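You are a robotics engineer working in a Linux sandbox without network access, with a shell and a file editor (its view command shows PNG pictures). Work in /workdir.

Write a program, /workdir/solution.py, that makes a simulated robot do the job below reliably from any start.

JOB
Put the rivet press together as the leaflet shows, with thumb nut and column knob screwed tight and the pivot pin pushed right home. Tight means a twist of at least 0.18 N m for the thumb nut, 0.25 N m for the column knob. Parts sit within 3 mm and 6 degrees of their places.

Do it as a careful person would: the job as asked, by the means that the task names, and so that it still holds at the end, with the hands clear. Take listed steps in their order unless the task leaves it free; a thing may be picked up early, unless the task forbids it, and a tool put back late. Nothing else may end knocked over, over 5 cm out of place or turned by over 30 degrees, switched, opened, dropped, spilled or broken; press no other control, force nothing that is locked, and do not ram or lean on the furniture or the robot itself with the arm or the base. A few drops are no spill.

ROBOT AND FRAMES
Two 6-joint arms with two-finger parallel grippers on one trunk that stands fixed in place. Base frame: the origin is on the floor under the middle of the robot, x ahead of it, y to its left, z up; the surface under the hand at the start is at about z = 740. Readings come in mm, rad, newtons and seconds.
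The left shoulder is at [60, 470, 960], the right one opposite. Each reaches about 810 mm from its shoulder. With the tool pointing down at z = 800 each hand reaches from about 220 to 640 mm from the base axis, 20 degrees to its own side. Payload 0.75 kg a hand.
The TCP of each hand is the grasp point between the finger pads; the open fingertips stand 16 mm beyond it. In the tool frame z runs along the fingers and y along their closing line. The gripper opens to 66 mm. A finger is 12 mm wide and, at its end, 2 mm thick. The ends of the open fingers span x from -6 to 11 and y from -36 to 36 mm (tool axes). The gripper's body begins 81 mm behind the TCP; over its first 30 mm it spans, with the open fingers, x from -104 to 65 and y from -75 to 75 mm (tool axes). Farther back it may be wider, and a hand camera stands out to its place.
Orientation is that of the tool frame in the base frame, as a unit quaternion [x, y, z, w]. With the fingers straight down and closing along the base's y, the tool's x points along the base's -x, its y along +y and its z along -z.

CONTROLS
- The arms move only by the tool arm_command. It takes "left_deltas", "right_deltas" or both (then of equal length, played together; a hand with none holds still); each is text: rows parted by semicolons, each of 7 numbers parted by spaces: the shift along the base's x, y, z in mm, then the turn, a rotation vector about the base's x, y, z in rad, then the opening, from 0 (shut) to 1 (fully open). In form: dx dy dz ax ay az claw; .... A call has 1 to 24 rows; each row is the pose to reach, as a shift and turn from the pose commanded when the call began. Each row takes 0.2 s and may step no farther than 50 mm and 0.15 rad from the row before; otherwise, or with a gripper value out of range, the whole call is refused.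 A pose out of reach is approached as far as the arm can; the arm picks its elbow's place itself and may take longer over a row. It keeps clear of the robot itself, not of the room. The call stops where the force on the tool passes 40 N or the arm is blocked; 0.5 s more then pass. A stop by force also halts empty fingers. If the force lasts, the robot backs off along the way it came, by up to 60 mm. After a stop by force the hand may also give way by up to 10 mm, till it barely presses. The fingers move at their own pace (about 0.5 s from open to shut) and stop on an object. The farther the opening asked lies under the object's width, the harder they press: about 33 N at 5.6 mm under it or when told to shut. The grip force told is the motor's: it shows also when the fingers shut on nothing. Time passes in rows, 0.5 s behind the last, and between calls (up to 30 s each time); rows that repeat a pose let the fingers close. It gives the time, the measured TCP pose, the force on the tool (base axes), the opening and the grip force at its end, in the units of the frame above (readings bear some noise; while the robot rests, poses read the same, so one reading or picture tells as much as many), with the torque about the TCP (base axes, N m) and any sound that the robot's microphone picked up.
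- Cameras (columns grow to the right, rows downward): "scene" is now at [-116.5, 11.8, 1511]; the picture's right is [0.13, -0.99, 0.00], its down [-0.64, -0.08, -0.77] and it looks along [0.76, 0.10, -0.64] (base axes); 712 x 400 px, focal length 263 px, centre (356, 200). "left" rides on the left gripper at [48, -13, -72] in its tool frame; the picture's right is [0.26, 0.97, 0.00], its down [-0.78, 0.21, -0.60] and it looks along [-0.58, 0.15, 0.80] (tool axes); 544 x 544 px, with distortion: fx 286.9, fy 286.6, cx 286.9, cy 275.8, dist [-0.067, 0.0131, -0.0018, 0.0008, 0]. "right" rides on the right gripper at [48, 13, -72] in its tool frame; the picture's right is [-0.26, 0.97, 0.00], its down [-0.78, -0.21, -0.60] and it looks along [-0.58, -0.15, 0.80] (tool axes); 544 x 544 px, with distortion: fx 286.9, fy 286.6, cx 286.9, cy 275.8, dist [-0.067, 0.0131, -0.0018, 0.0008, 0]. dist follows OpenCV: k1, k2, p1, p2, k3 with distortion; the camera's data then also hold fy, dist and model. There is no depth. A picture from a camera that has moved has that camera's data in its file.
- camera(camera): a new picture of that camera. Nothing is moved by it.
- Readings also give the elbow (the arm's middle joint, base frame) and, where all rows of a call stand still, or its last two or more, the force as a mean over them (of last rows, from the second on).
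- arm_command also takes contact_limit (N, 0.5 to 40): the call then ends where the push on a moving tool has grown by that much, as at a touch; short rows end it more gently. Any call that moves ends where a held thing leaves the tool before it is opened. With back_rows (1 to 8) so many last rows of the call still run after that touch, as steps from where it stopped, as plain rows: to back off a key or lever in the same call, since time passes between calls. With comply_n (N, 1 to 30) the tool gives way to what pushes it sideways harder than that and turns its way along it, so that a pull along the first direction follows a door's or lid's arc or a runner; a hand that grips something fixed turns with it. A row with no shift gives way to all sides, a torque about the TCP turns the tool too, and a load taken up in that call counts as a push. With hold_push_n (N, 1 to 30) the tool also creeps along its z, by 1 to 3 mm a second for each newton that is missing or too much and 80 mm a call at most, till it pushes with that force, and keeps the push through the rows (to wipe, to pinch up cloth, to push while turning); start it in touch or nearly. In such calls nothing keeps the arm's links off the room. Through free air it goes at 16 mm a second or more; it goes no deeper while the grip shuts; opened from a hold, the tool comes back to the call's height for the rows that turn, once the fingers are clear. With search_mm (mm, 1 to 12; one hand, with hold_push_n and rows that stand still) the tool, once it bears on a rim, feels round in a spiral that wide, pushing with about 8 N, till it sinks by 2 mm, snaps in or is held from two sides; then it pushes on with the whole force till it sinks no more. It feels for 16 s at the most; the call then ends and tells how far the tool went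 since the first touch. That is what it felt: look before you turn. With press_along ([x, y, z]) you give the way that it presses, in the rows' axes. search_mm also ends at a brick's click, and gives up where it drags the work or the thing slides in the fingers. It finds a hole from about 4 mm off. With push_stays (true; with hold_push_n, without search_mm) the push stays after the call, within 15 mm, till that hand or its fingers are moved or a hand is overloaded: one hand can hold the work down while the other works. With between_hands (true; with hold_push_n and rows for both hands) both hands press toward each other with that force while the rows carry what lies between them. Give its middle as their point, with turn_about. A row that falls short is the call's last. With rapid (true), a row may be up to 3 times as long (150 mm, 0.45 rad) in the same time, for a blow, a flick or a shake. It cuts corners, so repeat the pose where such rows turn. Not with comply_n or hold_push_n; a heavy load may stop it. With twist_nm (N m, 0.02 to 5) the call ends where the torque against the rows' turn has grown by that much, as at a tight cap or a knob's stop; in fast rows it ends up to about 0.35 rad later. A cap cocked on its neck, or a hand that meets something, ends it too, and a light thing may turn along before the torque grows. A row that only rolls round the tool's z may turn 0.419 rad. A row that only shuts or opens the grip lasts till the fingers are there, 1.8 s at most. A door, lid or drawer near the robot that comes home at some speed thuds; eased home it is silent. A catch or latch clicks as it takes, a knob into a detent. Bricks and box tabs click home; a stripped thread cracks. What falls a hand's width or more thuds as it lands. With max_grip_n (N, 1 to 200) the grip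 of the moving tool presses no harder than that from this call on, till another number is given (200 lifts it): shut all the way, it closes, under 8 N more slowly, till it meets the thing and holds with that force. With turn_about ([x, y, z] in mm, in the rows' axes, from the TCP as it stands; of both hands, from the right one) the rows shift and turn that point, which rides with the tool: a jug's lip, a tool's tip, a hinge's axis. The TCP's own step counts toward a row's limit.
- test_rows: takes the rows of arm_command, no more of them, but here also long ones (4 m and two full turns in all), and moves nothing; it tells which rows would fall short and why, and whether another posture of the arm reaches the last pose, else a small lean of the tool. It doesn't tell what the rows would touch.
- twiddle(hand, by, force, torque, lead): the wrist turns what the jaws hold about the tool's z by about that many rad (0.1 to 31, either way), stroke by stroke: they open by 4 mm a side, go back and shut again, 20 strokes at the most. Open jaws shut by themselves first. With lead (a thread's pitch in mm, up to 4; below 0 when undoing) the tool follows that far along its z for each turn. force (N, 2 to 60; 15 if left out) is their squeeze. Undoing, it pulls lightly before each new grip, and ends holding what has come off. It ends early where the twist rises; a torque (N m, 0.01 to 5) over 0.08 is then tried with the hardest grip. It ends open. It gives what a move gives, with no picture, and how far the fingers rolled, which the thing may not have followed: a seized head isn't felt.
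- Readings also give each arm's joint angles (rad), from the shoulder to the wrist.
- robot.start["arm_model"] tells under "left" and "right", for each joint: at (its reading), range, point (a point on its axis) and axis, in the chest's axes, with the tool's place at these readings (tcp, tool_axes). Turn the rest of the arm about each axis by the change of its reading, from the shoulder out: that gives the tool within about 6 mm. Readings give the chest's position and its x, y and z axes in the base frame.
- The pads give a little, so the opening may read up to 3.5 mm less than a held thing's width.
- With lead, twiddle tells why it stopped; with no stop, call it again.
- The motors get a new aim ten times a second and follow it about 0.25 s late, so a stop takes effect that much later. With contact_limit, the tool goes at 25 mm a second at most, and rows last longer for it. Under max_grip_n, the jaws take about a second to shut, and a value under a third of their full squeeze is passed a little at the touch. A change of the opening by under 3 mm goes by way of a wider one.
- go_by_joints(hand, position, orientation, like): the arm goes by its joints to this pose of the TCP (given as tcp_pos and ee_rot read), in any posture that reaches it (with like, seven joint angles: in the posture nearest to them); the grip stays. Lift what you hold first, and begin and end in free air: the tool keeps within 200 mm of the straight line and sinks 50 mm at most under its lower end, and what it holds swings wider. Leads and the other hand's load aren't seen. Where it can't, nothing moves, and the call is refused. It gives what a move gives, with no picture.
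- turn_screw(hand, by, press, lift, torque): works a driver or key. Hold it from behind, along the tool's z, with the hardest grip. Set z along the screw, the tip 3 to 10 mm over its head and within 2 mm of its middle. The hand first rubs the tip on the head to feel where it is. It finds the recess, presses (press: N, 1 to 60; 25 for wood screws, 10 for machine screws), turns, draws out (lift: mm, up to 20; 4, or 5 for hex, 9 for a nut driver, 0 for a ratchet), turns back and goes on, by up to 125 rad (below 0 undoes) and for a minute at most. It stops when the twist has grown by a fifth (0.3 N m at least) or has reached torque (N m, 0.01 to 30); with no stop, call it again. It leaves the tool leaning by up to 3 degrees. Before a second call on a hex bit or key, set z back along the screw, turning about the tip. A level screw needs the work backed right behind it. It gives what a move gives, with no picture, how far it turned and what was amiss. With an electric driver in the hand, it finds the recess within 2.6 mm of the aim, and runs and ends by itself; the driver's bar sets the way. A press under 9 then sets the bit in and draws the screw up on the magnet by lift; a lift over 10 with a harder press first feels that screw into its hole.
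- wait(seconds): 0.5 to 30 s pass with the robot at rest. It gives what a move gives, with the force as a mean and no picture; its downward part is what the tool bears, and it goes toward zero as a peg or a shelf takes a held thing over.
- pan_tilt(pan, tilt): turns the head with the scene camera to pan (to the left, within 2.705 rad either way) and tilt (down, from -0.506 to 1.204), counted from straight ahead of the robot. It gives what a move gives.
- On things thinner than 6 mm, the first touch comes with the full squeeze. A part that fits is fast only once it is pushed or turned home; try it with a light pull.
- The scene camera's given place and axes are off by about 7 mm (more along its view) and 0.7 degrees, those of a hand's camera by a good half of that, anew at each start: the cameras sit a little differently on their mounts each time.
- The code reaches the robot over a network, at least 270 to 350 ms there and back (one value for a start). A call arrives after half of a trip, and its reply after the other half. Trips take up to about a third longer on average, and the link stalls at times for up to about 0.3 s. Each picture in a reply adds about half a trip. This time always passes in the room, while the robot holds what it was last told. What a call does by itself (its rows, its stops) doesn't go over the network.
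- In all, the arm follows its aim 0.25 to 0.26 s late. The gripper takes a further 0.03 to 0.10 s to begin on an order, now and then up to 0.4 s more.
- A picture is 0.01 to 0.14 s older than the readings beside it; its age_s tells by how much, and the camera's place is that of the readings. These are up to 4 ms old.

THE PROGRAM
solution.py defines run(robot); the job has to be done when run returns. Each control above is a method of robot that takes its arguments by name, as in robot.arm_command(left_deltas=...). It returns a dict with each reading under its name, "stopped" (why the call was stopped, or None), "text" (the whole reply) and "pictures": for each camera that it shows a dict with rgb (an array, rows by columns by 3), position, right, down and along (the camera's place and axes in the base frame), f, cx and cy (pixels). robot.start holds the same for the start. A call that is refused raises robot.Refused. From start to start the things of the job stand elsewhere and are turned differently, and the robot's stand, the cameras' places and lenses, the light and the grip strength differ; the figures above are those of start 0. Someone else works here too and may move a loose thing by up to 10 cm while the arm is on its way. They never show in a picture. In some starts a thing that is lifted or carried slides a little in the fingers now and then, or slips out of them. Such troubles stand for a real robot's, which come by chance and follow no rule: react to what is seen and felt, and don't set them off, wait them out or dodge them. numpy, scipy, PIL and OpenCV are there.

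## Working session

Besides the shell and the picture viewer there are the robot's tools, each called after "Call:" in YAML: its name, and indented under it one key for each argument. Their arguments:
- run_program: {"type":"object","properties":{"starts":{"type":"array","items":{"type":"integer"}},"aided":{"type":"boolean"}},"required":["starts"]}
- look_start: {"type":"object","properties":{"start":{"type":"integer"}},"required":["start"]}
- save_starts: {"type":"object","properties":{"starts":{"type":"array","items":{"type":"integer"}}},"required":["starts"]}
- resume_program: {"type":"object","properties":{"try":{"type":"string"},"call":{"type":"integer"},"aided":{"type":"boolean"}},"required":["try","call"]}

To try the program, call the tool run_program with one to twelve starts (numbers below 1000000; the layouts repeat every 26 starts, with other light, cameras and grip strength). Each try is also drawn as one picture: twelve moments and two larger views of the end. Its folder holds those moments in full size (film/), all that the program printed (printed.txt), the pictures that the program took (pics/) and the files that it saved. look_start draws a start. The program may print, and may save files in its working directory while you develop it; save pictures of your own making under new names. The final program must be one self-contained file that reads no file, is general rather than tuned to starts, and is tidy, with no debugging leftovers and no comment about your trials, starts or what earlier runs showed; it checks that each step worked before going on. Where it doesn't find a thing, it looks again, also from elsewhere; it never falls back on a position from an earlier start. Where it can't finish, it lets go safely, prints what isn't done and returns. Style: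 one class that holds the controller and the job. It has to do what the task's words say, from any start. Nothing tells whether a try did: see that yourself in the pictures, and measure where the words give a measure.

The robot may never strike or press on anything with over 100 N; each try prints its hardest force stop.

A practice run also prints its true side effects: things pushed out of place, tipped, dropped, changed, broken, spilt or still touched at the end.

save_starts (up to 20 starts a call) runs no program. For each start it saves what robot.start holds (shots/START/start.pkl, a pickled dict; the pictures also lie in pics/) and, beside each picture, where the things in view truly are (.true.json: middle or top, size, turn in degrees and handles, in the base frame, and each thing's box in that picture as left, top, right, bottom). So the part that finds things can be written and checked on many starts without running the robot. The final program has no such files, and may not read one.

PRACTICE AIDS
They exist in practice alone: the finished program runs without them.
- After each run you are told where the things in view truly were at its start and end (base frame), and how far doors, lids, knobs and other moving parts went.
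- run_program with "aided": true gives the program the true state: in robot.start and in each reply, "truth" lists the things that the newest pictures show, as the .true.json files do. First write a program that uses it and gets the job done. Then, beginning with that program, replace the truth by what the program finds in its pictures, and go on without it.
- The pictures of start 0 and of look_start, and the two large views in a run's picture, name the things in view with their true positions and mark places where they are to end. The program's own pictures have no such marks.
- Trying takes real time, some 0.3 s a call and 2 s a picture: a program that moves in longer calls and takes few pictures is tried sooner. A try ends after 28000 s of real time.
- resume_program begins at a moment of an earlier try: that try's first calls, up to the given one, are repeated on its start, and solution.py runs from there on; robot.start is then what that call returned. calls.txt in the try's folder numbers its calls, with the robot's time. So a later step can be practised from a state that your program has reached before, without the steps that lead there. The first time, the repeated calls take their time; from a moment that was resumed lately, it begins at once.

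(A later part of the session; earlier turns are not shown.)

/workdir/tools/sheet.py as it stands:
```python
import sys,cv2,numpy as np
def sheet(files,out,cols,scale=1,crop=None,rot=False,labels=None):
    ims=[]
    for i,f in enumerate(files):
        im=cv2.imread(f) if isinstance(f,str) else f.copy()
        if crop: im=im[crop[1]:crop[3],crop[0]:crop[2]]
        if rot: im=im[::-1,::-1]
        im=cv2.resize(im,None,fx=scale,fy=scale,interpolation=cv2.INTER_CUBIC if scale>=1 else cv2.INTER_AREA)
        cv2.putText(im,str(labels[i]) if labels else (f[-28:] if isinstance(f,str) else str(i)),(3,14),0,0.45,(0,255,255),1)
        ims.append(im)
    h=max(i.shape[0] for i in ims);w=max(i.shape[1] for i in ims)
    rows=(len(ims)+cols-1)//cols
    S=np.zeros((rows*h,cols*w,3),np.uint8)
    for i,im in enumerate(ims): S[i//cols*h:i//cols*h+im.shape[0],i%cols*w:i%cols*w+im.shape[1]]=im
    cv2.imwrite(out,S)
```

```bash
cd /workdir; cat src/l_drag.py src/m_job.py; cat tools/dev.py
```

```text
class RivetPressJob:
    # ------------------------------------------------------------ bringing the foot within reach

    def drag_forces(self, along):
        """The lift (N) that the grip can bear, and the pull that then moves the foot at this cosine to its axis."""
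        lift = 0.36 * self.squeeze
        return lift, (FOOT_DRAG - lift) * (0.7 + 0.3 * np.abs(along))

    def drag_toil(self, bosses, aheads):
        """What each leg of each way costs either hand, for its length, the load on the waist and the reach."""
        way = bosses[:, -1:] - bosses[:, :1] + 1e-6
        along = np.cos(np.angle(aheads / way))
        toil = []
        for hand in self.hands:
            arm = bosses - complex(*hand.shoulder[:2])
            waist = self.drag_forces(along)[1] * np.abs((arm / way * np.abs(way)).imag) / 1000
            stretch = (np.abs(arm) - 580).clip(0) / 60
            rate = 1 + (waist - 8.5).clip(0) ** 2 / 2 + stretch ** 2 + stretch ** 4 + along.clip(max=0) ** 2
            toil.append((rate * np.abs(way) / 100 + np.minimum(np.abs(way) / 50, 0.3)).mean(1))
        return np.array(toil)

    def drag_way(self, hint):
        """Legs (hand, poses) that bring the foot to a workplace, and the parts that are in their way.

        The stops of the boss are bred from straight ways and from `hint`, the legs that were planned before.
        """
        foot, random = self.things["foot"], np.random.default_rng(0)
        start, goal = on_plan(foot.T), on_plan(WORKPLACE)[0]
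        corners = np.array([40 + 60j, 40 - 60j, -140 - 60j, -140 + 60j, 40 + 60j])
        rim = np.interp(np.arange(24) / 6, range(5), corners)
        plans = {t.name: floor_plan(t.body, t.T) for t in self.things.values() if t.T is not None and t is not foot}
        plans["platform"] = floor_plan(PLATFORM, pose())
        first = {name: plan(start[0] + start[1] * rim).min() for name, plan in plans.items()}
        stops = [np.linspace(a, b, 5)[1:] for b in (goal, goal.conjugate()) for a in (start[0], b)]
        stops = np.array(stops + [[on_plan(leg[-1])[0] for _, leg in hint]] * bool(hint)).T
        for spread in 130 * 0.68 ** np.arange(11):
            noise = random.normal(size=(4, 2500, 2)) @ (1, 1j) * np.minimum([[200], [200], [200], [20]], spread)
            stops = np.hstack([stops, stops[:, random.integers(stops.shape[1], size=2500)] + noise])
            bosses, aheads = trailing(*start, stops)
            toil = self.drag_toil(bosses, aheads)
            cost = toil.min(0).sum(0) + 7 * misplacement(bosses[-1, -1], aheads[-1, -1]) ** 1.5
            outline = (bosses[:, 1:, :, None] + aheads[:, 1:, :, None] * rim).astype(np.complex64)
            blocked = {}
            for name in (name for name in plans if first[name] < 330):
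                lack = (min(16, first[name] - 2) - plans[name](outline).min(3)).clip(0)
                if name in PARTS:
                    blocked[name] = (lack.max((0, 1)) > 4) | (first[name] < 1)
                    cost += (3 + 5 * PARTS[name].mass) * (lack.max((0, 1)) / 4).clip(max=1)
                else:
                    cost += lack.max((0, 1)) / 2 + lack.sum((0, 1)) / 10
            order = np.argsort(cost)[:int(spread) // 2 + 5]
            stops, best = stops[:, order], order[0]
        legs = [(self.hands[k], off_plan(boss, ahead))
                for k, boss, ahead in zip(toil[..., best].argmin(0), bosses[..., best], aheads[..., best])]
        self.debug = cost[best], toil[..., best].min(0)
        return legs, [self.things[name] for name in blocked if blocked[name][best]]

    def next_pull(self, legs):
        """The hand, its grip on the boss and the foot's poses for as much of the way as one grip is good for.

        The jaws close along the pull, since the round boss would slip out of them sideways.
        """
        grips, foot = self.grips["foot"], self.things["foot"]
        boss, ahead = on_plan(foot.T)
        hand, leg = next((leg for leg in legs if abs(on_plan(leg[1][-1])[0] - boss) > 18), legs[-1])
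        way = on_plan(leg[-1])[0] - boss
        way /= np.ceil(abs(way) * (1 + 0.5 * abs(np.sin(np.angle(way / ahead)))) / LONGEST_PULL)
        poses = off_plan(*(steps[0, :, 0] for steps in trailing(boss, ahead, np.array([[boss + way]]))))
        tools = poses @ grips.T[:, None]
        tools = np.concatenate([tools[:, :1] @ pose(-RUN_UP * EZ), tools], 1)
        across = np.abs(tools[:, 1:, :2, 1] @ (way.imag, -way.real)).max(1) / abs(way)
        obstacles = Record(bodies=self.standing(foot) + [(PLATFORM, pose())], arms=[])
        costs = np.array([strain(self.posture(option, tools)).max(1) + 3 * (option is not hand)
                          for option in self.hands]) + 8 * across ** 2 + tools[:, 1, 2, 2]
        for k, i in zip(*np.unravel_index(np.argsort(costs, axis=None), costs.shape)):
            if np.isfinite(costs[k, i]) and all(self.room(self.hands[k], T, 32 + SPARE, obstacles, enough=6) > 4
                                                for T in tools[i, [0, 1, 6, -1]]):
                return self.hands[k], grips.T[i], poses
        raise Setback("the foot cannot be gripped")

    def drag(self, hand, grip, poses):
        """Takes some of the foot's weight off its front and slides it through the poses."""
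        foot, way = self.things["foot"], apply(poses[-1], BOSS) - apply(poses[0], BOSS)
        self.go_home(self.other(hand))
        self.take_hold(hand, foot, grip, 32)
        poses = foot.T @ inverse(poses[0]) @ poses
        path = self.posture(hand, poses @ inverse(foot.T) @ self.tool(hand))
        lift, pull = self.drag_forces(poses[5, :3, 1] @ unit(way))
        self.follow(hand, [*path, path[-1]], lift * EZ + pull * unit(way), free=False)
        self.relax(hand)
        reached = apply(self.tool(hand), PAD) - (hand.gap < 28) * pull * unit(way)
        self.set_gap(hand, 32 + SPARE)
        self.believe(foot, poses[cdist(apply(poses, BOSS), [reached]).argmin()], np.diag(DRAGGED_DOUBT ** 2))
        self.slide(hand, shifted(self.tool(hand) @ pose(-RUN_UP * EZ), 10 * EZ), 8)
        self.sighted(hand, foot)

    def bring_foot(self):
        """Drags the foot to a workplace, after putting aside the parts that are in its way."""
        legs = []
        for _ in range(24):
            if misplacement(*on_plan(self.things["foot"].T)) < 1:
                return
            legs, crowd = self.drag_way(legs)
            swept = [(BODIES["foot"], T) for _, leg in legs for T in leg[::2]]
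            leaning_on_it = [thing for thing in crowd if not self.set_aside(thing, swept)]
            self.drag(*self.next_pull(legs))
            if leaning_on_it or misplacement(*on_plan(self.things["foot"].T)) < 1:
                self.survey()
        raise Setback("the foot does not come to a workplace")
class RivetPressJob:
    # ------------------------------------------------------------ the assembly

    def seated(self, thing):
        """Whether a part sits where it belongs, in any of its like turns."""
        places = self.seat(thing) @ PARTS[thing.name].twins
        offs = [(norm(apply(thing.T, thing.body.middle) - apply(T, thing.body.middle)),
                 norm(difference(thing.T, T)[3:]) if len(places) < 20 else angle_between(thing.T[:3, 2], T[:3, 2]))
                for T in places]
        return any(shift < 3 + PARTS[thing.name].slack / 2 and tilt < 6 * DEG for shift, tilt in offs)

    def install(self, thing):
        """Takes a part one carry nearer its seat; if that brings it there, checks how it sits."""
        part, hand = PARTS[thing.name], self.nearer_hand(thing)
        if part.twist and self.engaged(thing):
            self.screw_on(hand, thing)
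        elif self.seated(thing):
            return self.mounted.append(thing.name)
        else:
            leg = self.plan(thing)[0]
            hand = leg.hand
            self.pick(thing, leg)
            if leg.stop.reserved is not None:
                return self.put_down(hand, leg.stop.T @ leg.turn)
            if part.twist and angle_between(thing.T[:3, 2], -EZ) > 5 * DEG:
                return self.unload(hand)
            self.begun.append(thing.name)
            self.mount(hand, leg)
        self.draw_back(hand)
        self.unsettle_press(0.7)
        self.check_press([self.look(self.other(hand)), self.sighted(hand, thing)])
        if not self.seated(thing):
            raise Setback("the " + thing.name + " does not sit right")
        self.mounted.append(thing.name)

    def unload(self, hand):
        """Puts the held part down wherever the present grip allows; a part on its thread is left there."""
        thing, part = hand.load, PARTS[hand.load.name]
        if part.twist and self.engaged(thing):
            return self.let_go(hand, self.place(thing))
        self.back_out(hand)
        obstacles = self.obstacles(hand)
        for rests in (part.rests, [-thing.T[2, :3]]):
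            stages = self.stages(thing, rests, count=12)
            places = np.array([stage.T for stage in stages]).reshape(-1, 1, 4, 4) @ part.twins
            tools = self.carrying(hand, places)
            costs = strain(self.posture(hand, np.stack([tools, shifted(tools, RUN_UP * EZ)]))).max(0)
            costs += np.array([stage.cost for stage in stages])[:, None]
            for i in zip(*np.unravel_index(np.argsort(costs, axis=None)[:np.isfinite(costs).sum()], costs.shape)):
                if self.room(hand, tools[i], hand.gap + SPARE, obstacles, enough=3) > 1:
                    return self.put_down(hand, places[i])
        raise Setback("there is no place to put the " + thing.name + " down")

    def clear_hand(self, hand):
        if hand.load and hand.gap < 2:
            self.forget(hand.load)
            hand.load = None
        if hand.load:
            self.unload(hand)
        elif hand.opening == 0:
            self.set_gap(hand, hand.gap + SPARE)
        if self.room(hand, self.tool(hand), hand.gap, self.obstacles(hand)) < 12:
            with suppress(Setback):
                self.draw_back(hand)
        self.go_home(hand)

    def clear_hands(self):
        """Frees both hands, whatever they were doing, and takes them home."""
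        first, second = sorted(self.hands, key=lambda hand: hand.load is not None)
        with suppress(Setback):
            self.clear_hand(first)
        self.clear_hand(second)
        self.clear_hand(first)

    def undone(self):
        return [name for name in PARTS if name not in self.mounted]

    def advance(self):
        """Does the next thing that the job needs; a ram that has sunk too deep shows that its spring is gone."""
        if self.missing():
            return self.survey()
        first, *later = (self.things[name] for name in self.undone())
        early = [thing for thing in later if thing.name in self.begun and self.engaged(thing)]
        if not self.begun and misplacement(*on_plan(self.things["foot"].T)) > 1.5:
            self.bring_foot()
        elif PARTS[first.name].drop and self.engaged(first) and self.standoff(first, 12) < -10:
            self.forget(self.things[self.mounted[-1]])
        elif not (early and self.set_aside(early[-1], [])):
            self.install(first)

    def report(self, setback):
        print("Setback:", setback)

    def assemble(self):
        """Works until all is mounted; after a setback it clears the hands and goes on from how things are."""
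        for hand in self.hands:
            self.take_over(hand)
        upset, best, effort = False, 0, 0
        while self.undone() and effort < PATIENCE:
            try:
                if upset:
                    self.clear_hands()
                self.advance()
                upset = False
            except Setback as setback:
                self.report(setback)
                upset = True
            effort = 0 if len(self.mounted) > best else effort + 1
            best = max(best, len(self.mounted))
        with suppress(Setback):
            self.clear_hands()
        print("Not mounted: " + ", ".join(self.undone()) if self.undone() else "The press is assembled.")


def run(robot):
    RivetPressJob(robot).assemble()
import sys,os,time,pickle,traceback,re,json,glob
os.environ.setdefault('OMP_NUM_THREADS','1')
sys.path[:0]=['/workdir/build','/workdir/tools']
from job import *
import job
from sheet import sheet
cv2.setNumThreads(1)
np.set_printoptions(precision=1,suppress=True,linewidth=200)
NAMES={'press foot':'foot','brass die':'die','edge guide':'guide','column spacer':'spacer','press head':'head','return spring':'spring','press ram':'ram','press lever':'lever','pivot pin':'pin','thumb nut':'thumb nut','column knob':'knob','ram board':'ram board','die board':'die board'}
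def alltruth(s):
    T={}
    for f in glob.glob(f'/workdir/shots/{s%26}/pics/*.true.json'):
        for t in json.load(open(f))['things']:
            if t['name'] in NAMES: T[NAMES[t['name']]]=t
    return T
def truepose(n,T):
    t=T[n];b=BODIES[n]
    if n=='pin': return pose(t['centre'],turn(EZ*T.get('ram board',T['lever'])['yaw']*DEG)@turn(EY*np.pi/2))@pose((0,0,-27))
    if t['tilt']: return None
    return pose((*t['centre'][:2],749 if n=='lever' else t['foot_top_z'][0]),turn(EZ*t['yaw']*DEG))
def d6(d): return '[%.1f %.1f %.1f | %.1f %.1f %.1f]'%tuple(np.r_[d[:3],d[3:]/DEG])
def overlay(v,things,scale=2,centre=None,half=None,col=(0,255,0)):
    im=cv2.resize(v.rgb[:,:,::-1],None,fx=scale,fy=scale,interpolation=cv2.INTER_CUBIC);things=list(things)
    for k,(body,T) in enumerate(things):
        e=visible_edges(v,body,T,things[:k]+things[k+1:]);uv,z=project(v,apply(T,e.points))
        for u in ((uv+.5)*scale-.5).round().astype(int): im[u[1]:u[1]+1+(scale>2.9),u[0]:u[0]+1+(scale>2.9)]=col
    if centre is not None:
        u=np.clip(project(v,np.array(centre,float))[0],half,544-half);im=im[int((u[1]-half)*scale):int((u[1]+half)*scale),int((u[0]-half)*scale):int((u[0]+half)*scale)]
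    return im[::-1,::-1].copy() if v.rgb.shape[0]==544 else im
class Rec:
    def __init__(s,robot):
        s.robot=robot;s.start=robot.start;s.Refused=robot.Refused;s.f=open('log.pkl','wb');s.n=0;s.truth={};s.last=robot.start;s.put('start',{},robot.start)
    def put(s,n,k,r):
        pickle.dump((n,k,{a:b for a,b in r.items() if a!='pictures'}),s.f);s.f.flush()
        if 'sound' in r.get('text','').lower() or 'click' in r.get('text',''): print(s.n,head(r),file=open('sounds.txt','a'))
        for t in r.get('truth',[]):
            if t['name'] in NAMES: s.truth[NAMES[t['name']]]=t
        if 'time' in r: s.last=r
    def __getattr__(s,n):
        def f(**k):
            r=getattr(s.robot,n)(**k);s.n+=1;s.put(n,k,r);return r
        return f
def load(d):
    out=[];f=open(d+'/log.pkl','rb')
    while True:
        try: out.append(pickle.load(f))
        except EOFError: return out
def startno(): return int(re.search(r'start(\d+)',os.getcwd()).group(1))
def loadview(path):
    d=pickle.load(open(path,'rb'))
    if d['pic']['rgb'].ndim<3: d['pic']['rgb']=cv2.imdecode(d['pic']['rgb'],1)
    v=develop(d['pic']);v.T=d['T'];v.screens=d['screens'];v.d=d
    if d['tool'] is not None: mask_fingers(v,d['tool'],d['gap'])
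    return v
class Dev(RivetPressJob):
    def __init__(s,robot):
        s.out=open('out.txt','w');s.t0=time.time();os.makedirs('views',exist_ok=True)
        super().__init__(Rec(robot))
    def log(s,*a): print('%4d %5.0f'%(s.robot.n,s.robot.last['time']),*a,file=s.out,flush=True)
    def snap(s,hand):
        cam=s.robot.camera
        def spy(**k):
            r=cam(**k);s.pic=r['pictures'][k['camera']];return r
        s.robot.camera=spy
        try: v=super().snap(hand)
        finally: del s.robot.camera
        v.n=s.robot.n;v.pic=dict(s.pic,rgb=cv2.imencode('.jpg',s.pic['rgb'],[1,95,cv2.IMWRITE_JPEG_SAMPLING_FACTOR,cv2.IMWRITE_JPEG_SAMPLING_FACTOR_444])[1]);v.before=s.tool(hand);s.keep(v);return v
    def keep(s,v,late=False):
        h=v.hand
        if late:
            d=pickle.load(open('views/%04d.pkl'%v.n,'rb'));d['tool']=v.T@inverse(d['T'])@d['tool'];d['T']=v.T;d['things']={n:t.T for n,t in s.things.items() if t.T is not None};return pickle.dump(d,open('views/%04d.pkl'%v.n,'wb'))
        pickle.dump(dict(pic=v.pic,T=v.T,screens=v.screens,tool=v.T@inverse(nudged(h.mount,h.error[18:])),gap=h.gap,hand=h.name,q=h.q,things={n:s.place(t) for n,t in s.things.items() if t.T is not None},fits=v.fits),open('views/%04d.pkl'%v.n,'wb'))
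    def look(s,hand,*a,**k):
        v=super().look(hand,*a,**k);s.keep(v)
        s.log('look',hand.name[0],d6(difference(s.tool(hand),v.before)),' '.join('%s%s:%.2f/%.1f'%('' if n in v.seen else '!',n.replace(' ','')[:6],f.match,f.surprise) for n,f in v.fits.items() if f))
        return v
    def command(s,hand,aims,**k):
        r=super().command(hand,aims,**k)
        if r: s.log('STOP',r)
        return r
    def take_over(s,h): s.log('take over',h.name);super().take_over(h)
    def seed(s,noise=0):
        T=alltruth(startno());r=np.random.default_rng(0)
        for n in T:
            P=truepose(n,T)
            if P is not None:
                sig=np.array([1+noise,1+noise,.3,.003,.003,.02])
                if n in('pin','lever'): sig=np.array([1+noise,1+noise,1,.02,.02,.02])
                s.believe(s.things[n],P,np.diag(sig**2))
    def checkpoint(s,tag):
        pickle.dump({k:v for k,v in s.__dict__.items() if k not in('robot','out','pic','grips','debug','readings','sweeps')},open('cp_%s.pkl'%tag,'wb'));s.log('CHECKPOINT',tag,'call',s.robot.n+getattr(s,'base',0))
    @classmethod
    def restore(cls,robot,path,base):
        s=cls.__new__(cls);s.__dict__.update(pickle.load(open(path,'rb')));s.out=open('out.txt','w');os.makedirs('views',exist_ok=True);s.robot=Rec(robot);s.base=base;s.sweeps=cycle(SWEEPS);s.begun=getattr(s,'begun',list(s.mounted));s.squeeze=getattr(s,'squeeze',25.);s.t0=time.time();s.sb=0
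        for n,t in s.things.items(): t.body=BODIES[n]
        for h in s.hands: h.give=getattr(h,'give',np.zeros(6))
        s.grips={name: grips_of(BODIES[name], part.pinches, part.twist) for name, part in PARTS.items()};s.grips['foot']=grips_of(BODIES['foot'],BOSS_PINCHES)
        was=[h.read for h in s.hands]
        if 'left_tcp_pos' in robot.start:
            s.note(robot.start)
            for h,T in zip(s.hands,was):
                d=difference(h.read,T)
                if norm(d[:3])>5 or norm(d[3:])>.03: s.log('REPLAY DIFFERS',h.name,d6(d));s.take_over(h)
        return s
def oddpose(n,T):
    """rough pose of a tilted thing from its truth (offline planning tests only)"""
    t=T[n];b=BODIES[n]
    if t['tilt']<30: return pose((*t['centre'][:2],t['foot_top_z'][0]+4),turn(EZ*t['yaw']*DEG))
    up={'guide':EY,'head':EX,'spacer':EX}.get(n,leaning(t['tilt'])[0])
    if n=='head' and t['tilt']<70: return pose((*t['centre'][:2],740),turn(EZ*t['yaw']*DEG))
    return shifted(resting(b,up,t['yaw']*DEG),(*t['centre'][:2],max(t['foot_top_z'][0],740)))
class Fake:
    def __init__(s,n): s.start=pickle.load(open(f'/workdir/shots/{n%26}/start.pkl','rb'))
def offline(n,cls=RivetPressJob):
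    j=cls(Fake(n));T=alltruth(n)
    for k in T:
        P=truepose(k,T);j.believe(j.things[k],oddpose(k,T) if P is None else P,np.eye(6)*1e-4)
    return j
def legtext(l):
    T=l.stop.T@l.turn@l.grip
    return '%s w%.0f ->(%.0f,%.0f) up%.0f tilt%.0f'%(l.hand.name[0],l.width,*l.stop.T[:2,3],angle_between(l.stop.T[:3,2],EZ)/DEG,angle_between(T[:3,2],-EZ)/DEG)
def fit(j,th,leg,tag):
    h,m,r=j.misfit(th,leg);j.log('   ',tag,'h %.1f'%h,'miss',m,'turn',r/DEG,'F',th.holder.force if th.holder else '','gap',th.holder.gap if th.holder else '')
def head(r): return ' | '.join(l for l in r['text'].split('\n') if not re.match(r'(left_|right_|chest|head pan|time)',l))
class Lock:
    def __enter__(s):
        import fcntl
        while True:
            for k in range(2):
                s.f=open('/tmp/lock%d'%k,'w')
                try: fcntl.flock(s.f,fcntl.LOCK_EX|fcntl.LOCK_NB);return
                except OSError: s.f.close()
            s.f=open('/tmp/lock%d'%(os.getpid()%2),'w');fcntl.flock(s.f,fcntl.LOCK_EX);return
    def __exit__(s,*a): s.f.close()
def trim():
    import ctypes,gc;gc.collect();ctypes.CDLL('libc.so.6').malloc_trim(0)
class Loud(Dev):
    stop_after=None
    def tr(s,n):
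        t=s.robot.truth.get(n);return t and '%s z%s y%s t%s'%(t['centre'][:2],t['foot_top_z'],t['yaw'],t['tilt'])
    def timed(s,tag,f,*a):
        t=time.process_time()
        try: return f(*a)
        finally:
            if time.process_time()-t>3: s.log('cpu',tag,'%.0fs'%(time.process_time()-t))
    def report(s,e): s.log('SETBACK',e,'@',[f.name for f in traceback.extract_tb(e.__traceback__) if 'job.py' in f.filename][1:]);s.checkpoint('sb%d'%s.robot.n);s.sb+=1
    sb=0;max_sb=4;limit=4500
    def note(s,r):
        if hasattr(s,'t0') and (time.time()-s.t0>s.limit or s.sb>=s.max_sb or os.path.exists('/tmp/STOP')): s.log('LIMIT');s.sb=0;s.limit=1e9;raise SystemExit
        if 'Stopped' in r.get('text','') or r.get('stopped') or not getattr(s,'skip',0): s.tw=min((-float(Rotation.from_quat(r[h+'_ee_rot']).as_matrix()[:,2]@r[h+'_torque']) for h in('left','right')),key=lambda v:-abs(v))
        s.skip=bool(r.get('stopped'))
        return super().note(r)
    def identify(s,views,names,rounds):
        with Lock():
            was=s.missing();s.timed('identify',super().identify,views,names,rounds)
            if names is PARTS or len(names)==1:
                for v in views: v.maps={}
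                trim()
            if names is PARTS:
                s.log('FOUND',' '.join('%s:%s'%(k[:5],'NONE' if s.things[k].T is None else '%.0f'%norm(apply(s.things[k].T,BODIES[k].middle)-s.robot.truth[k]['centre']) if k in s.robot.truth else '?') for k in was));s.debug=None
                for v in views: s.keep(v,True)
            for v in views: v.maps={}
            trim()
    def survey(s):
        s.log('SURVEY',s.missing());super().survey();trim();s.checkpoint('survey%d'%s.robot.n)
    def drag_way(s,hint):
        legs,crowd=s.timed('way',super().drag_way,hint);s.log('WAY from',np.round(on_plan(s.things['foot'].T)[0]),'cost %.1f'%s.debug[0],[h.name[0]+'(%.0f,%.0f,%.0f)'%(*apply(l[-1],BOSS)[:2],np.arctan2(l[-1][1,0],l[-1][0,0])/DEG) for h,l in legs],[t.name for t in crowd]);return legs,crowd
    def drag(s,h,grip,poses):
        s.log('DRAG',h.name,apply(poses[0],BOSS)[:2],apply(poses[-1],BOSS)[:2],'tilt %.0f'%(angle_between(grip[:3,2],-EZ)/DEG));super().drag(h,grip,poses)
        T=s.things['foot'].T;s.log('DRAGGED off',d6(difference(T,poses[-1])),'squeeze',s.squeeze,'mis %.2f'%misplacement(*on_plan(T)),s.tr('foot'))
    def follow(s,h,path,push=np.zeros(3),**k):
        r=super().follow(h,path,push,**k)
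        if norm(push)>14: s.log('  pulled',push,'F',h.force,'lag',d6(difference(s.tool(h),s.tool(h,path[-1]))),'gap',h.gap)
        return r
    def plan(s,th):
        legs=s.timed('plan',super().plan,th);s.log('PLAN',th.name,'%.1f'%legs[0].cost,[legtext(l) for l in legs]);return legs
    def plan_aside(s,th,res): l=s.timed('aside',super().plan_aside,th,res);s.log('ASIDE',th.name,l and '%.1f'%l.cost,l and legtext(l));return l
    def route(s,*a): return s.timed('route',super().route,*a)
    def review(s,h,leg,*a):
        b=s.misfit(h.load,leg);r=super().review(h,leg,*a);t=s.robot.truth.get(h.load.name);fit(s,h.load,leg,'(%.1f %s) true %s'%(b[0],b[1],t and (t['foot_top_z'][0],t['tilt'])));return r
    def insert(s,h,leg): s.leg=leg;s.checkpoint(h.load.name.replace(' ',''));s.log('q',h.q);super().insert(h,leg)
    def catch_thread(s,h,leg): r=super().catch_thread(h,leg);s.log('thread',r);return r
    def seated(s,th):
        r=super().seated(th)
        if s.standoff(th,25)<120: s.log('SEATED' if r else 'NOT SEATED',th.name,d6(difference(th.T,s.seat(th))),s.tr(th.name))
        return r
    def install(s,th):
        super().install(th)
        if th.name in s.mounted:
            s.checkpoint(th.name.replace(' ','')+'_done')
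            if th.name==s.stop_after: raise SystemExit
    def unload(s,h): s.log('UNLOAD',h.load.name,'%.1f'%(angle_between(h.load.T[:3,2],-EZ)/DEG));super().unload(h)
    def seek_at_seat(s,th): super().seek_at_seat(th);s.log('SEEK',th.name,th.T is not None and '%.1f'%s.standoff(th,20),s.tr(th.name))
    def roll(s,h,*a,**k):
        r=super().roll(h,*a,**k)
        if k: s.log('  roll',k,'twist %.2f gap %.1f q6 %.2f'%(s.tw,h.gap,h.q[5]))
        return r
    def enter(s,h,leg): r=super().enter(h,leg);s.log('enter',r);return r
    def feed(s,h,leg):
        r=super().feed(h,leg);s.log('feed',r);th=h.load
        if r and th.name=='pin' and s.pin_test:
            w=s.way_out(th);s.checkpoint('pin_in')
            for tag,d,f in(('pull',3,3),('back',-4,-7),('push',-1,-10),('push',-1,-13),('pull',3,3),('back',-4,-7)):
                s.bear(h,shifted(s.tool(h),d*w) if d>0 else s.station(h,leg,0),f*w);s.log('PINTEST',tag,f,head(s.readings),s.tr('pin'),s.tr('head'));s.review(h,leg)
        return r
    pin_test=False
    def swing(s,h,leg): super().swing(h,leg);fit(s,h.load,leg,'swung')
    def rub(s,h,leg,*a): fit(s,h.load,leg,'pre-rub');super().rub(h,leg,*a);fit(s,h.load,leg,'rubbed')
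    def stroke(s,h,th,*a):
        r=super().stroke(h,th,*a);s.log('stroke',a[:2],r,'q6 %.1f h %.1f'%(h.q[5],th.T[2,3]-s.seat(th)[2,3]),'off',s.offs,'true',s.robot.truth[th.name]['foot_top_z'][0] if th.name in s.robot.truth else '');return r
    def centre_on(s,h,th):
        f=lambda:apply(s.tool(h),np.r_[-h.error[6:8],PAD[2]])-apply(th.T,PARTS[th.name].pinches[0][0])
        a=f();n=s.robot.n;super().centre_on(h,th);s.offs='%s %d %s'%(a,s.robot.n-n,f())
    def watch(s,h,*a): s.timed('watch',super().watch,h,*a);m=s.other(h);s.log('watch from',s.camera(m)[:3,3]-a[0].mean(0))
    def pick(s,th,leg):
        s.leg=leg;s.log('PICK',th.name,legtext(leg),s.tr(th.name));super().pick(th,leg);s.log('gap',leg.hand.gap,'inhand',d6(difference(leg.grip@th.T,pose())),'F',leg.hand.force)
    def put_down(s,h,T):
        th=h.load;super().put_down(h,T);s.log('PUT',th.name,d6(difference(th.T,T)),s.tr(th.name))
    def go(s):
        try: s.assemble()
        except SystemExit: pass
        except Exception: s.log(traceback.format_exc())
        s.log('END',s.mounted,'cpu %.0f real %.0f'%(time.process_time(),time.time()-s.t0))
def cold(path,cls=RivetPressJob):
    s=cls.__new__(cls);s.__dict__.update(pickle.load(open(glob.glob('/workdir/runs/'+path)[0],'rb')))
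    for n,t in s.things.items(): t.body=BODIES[n]
    s.grips={name: grips_of(BODIES[name], part.pinches, part.twist) for name, part in PARTS.items()};s.grips['foot']=grips_of(BODIES['foot'],BOSS_PINCHES);s.sweeps=cycle(SWEEPS);s.begun=getattr(s,'begun',list(s.mounted));s.squeeze=getattr(s,'squeeze',25.)
    return s
```

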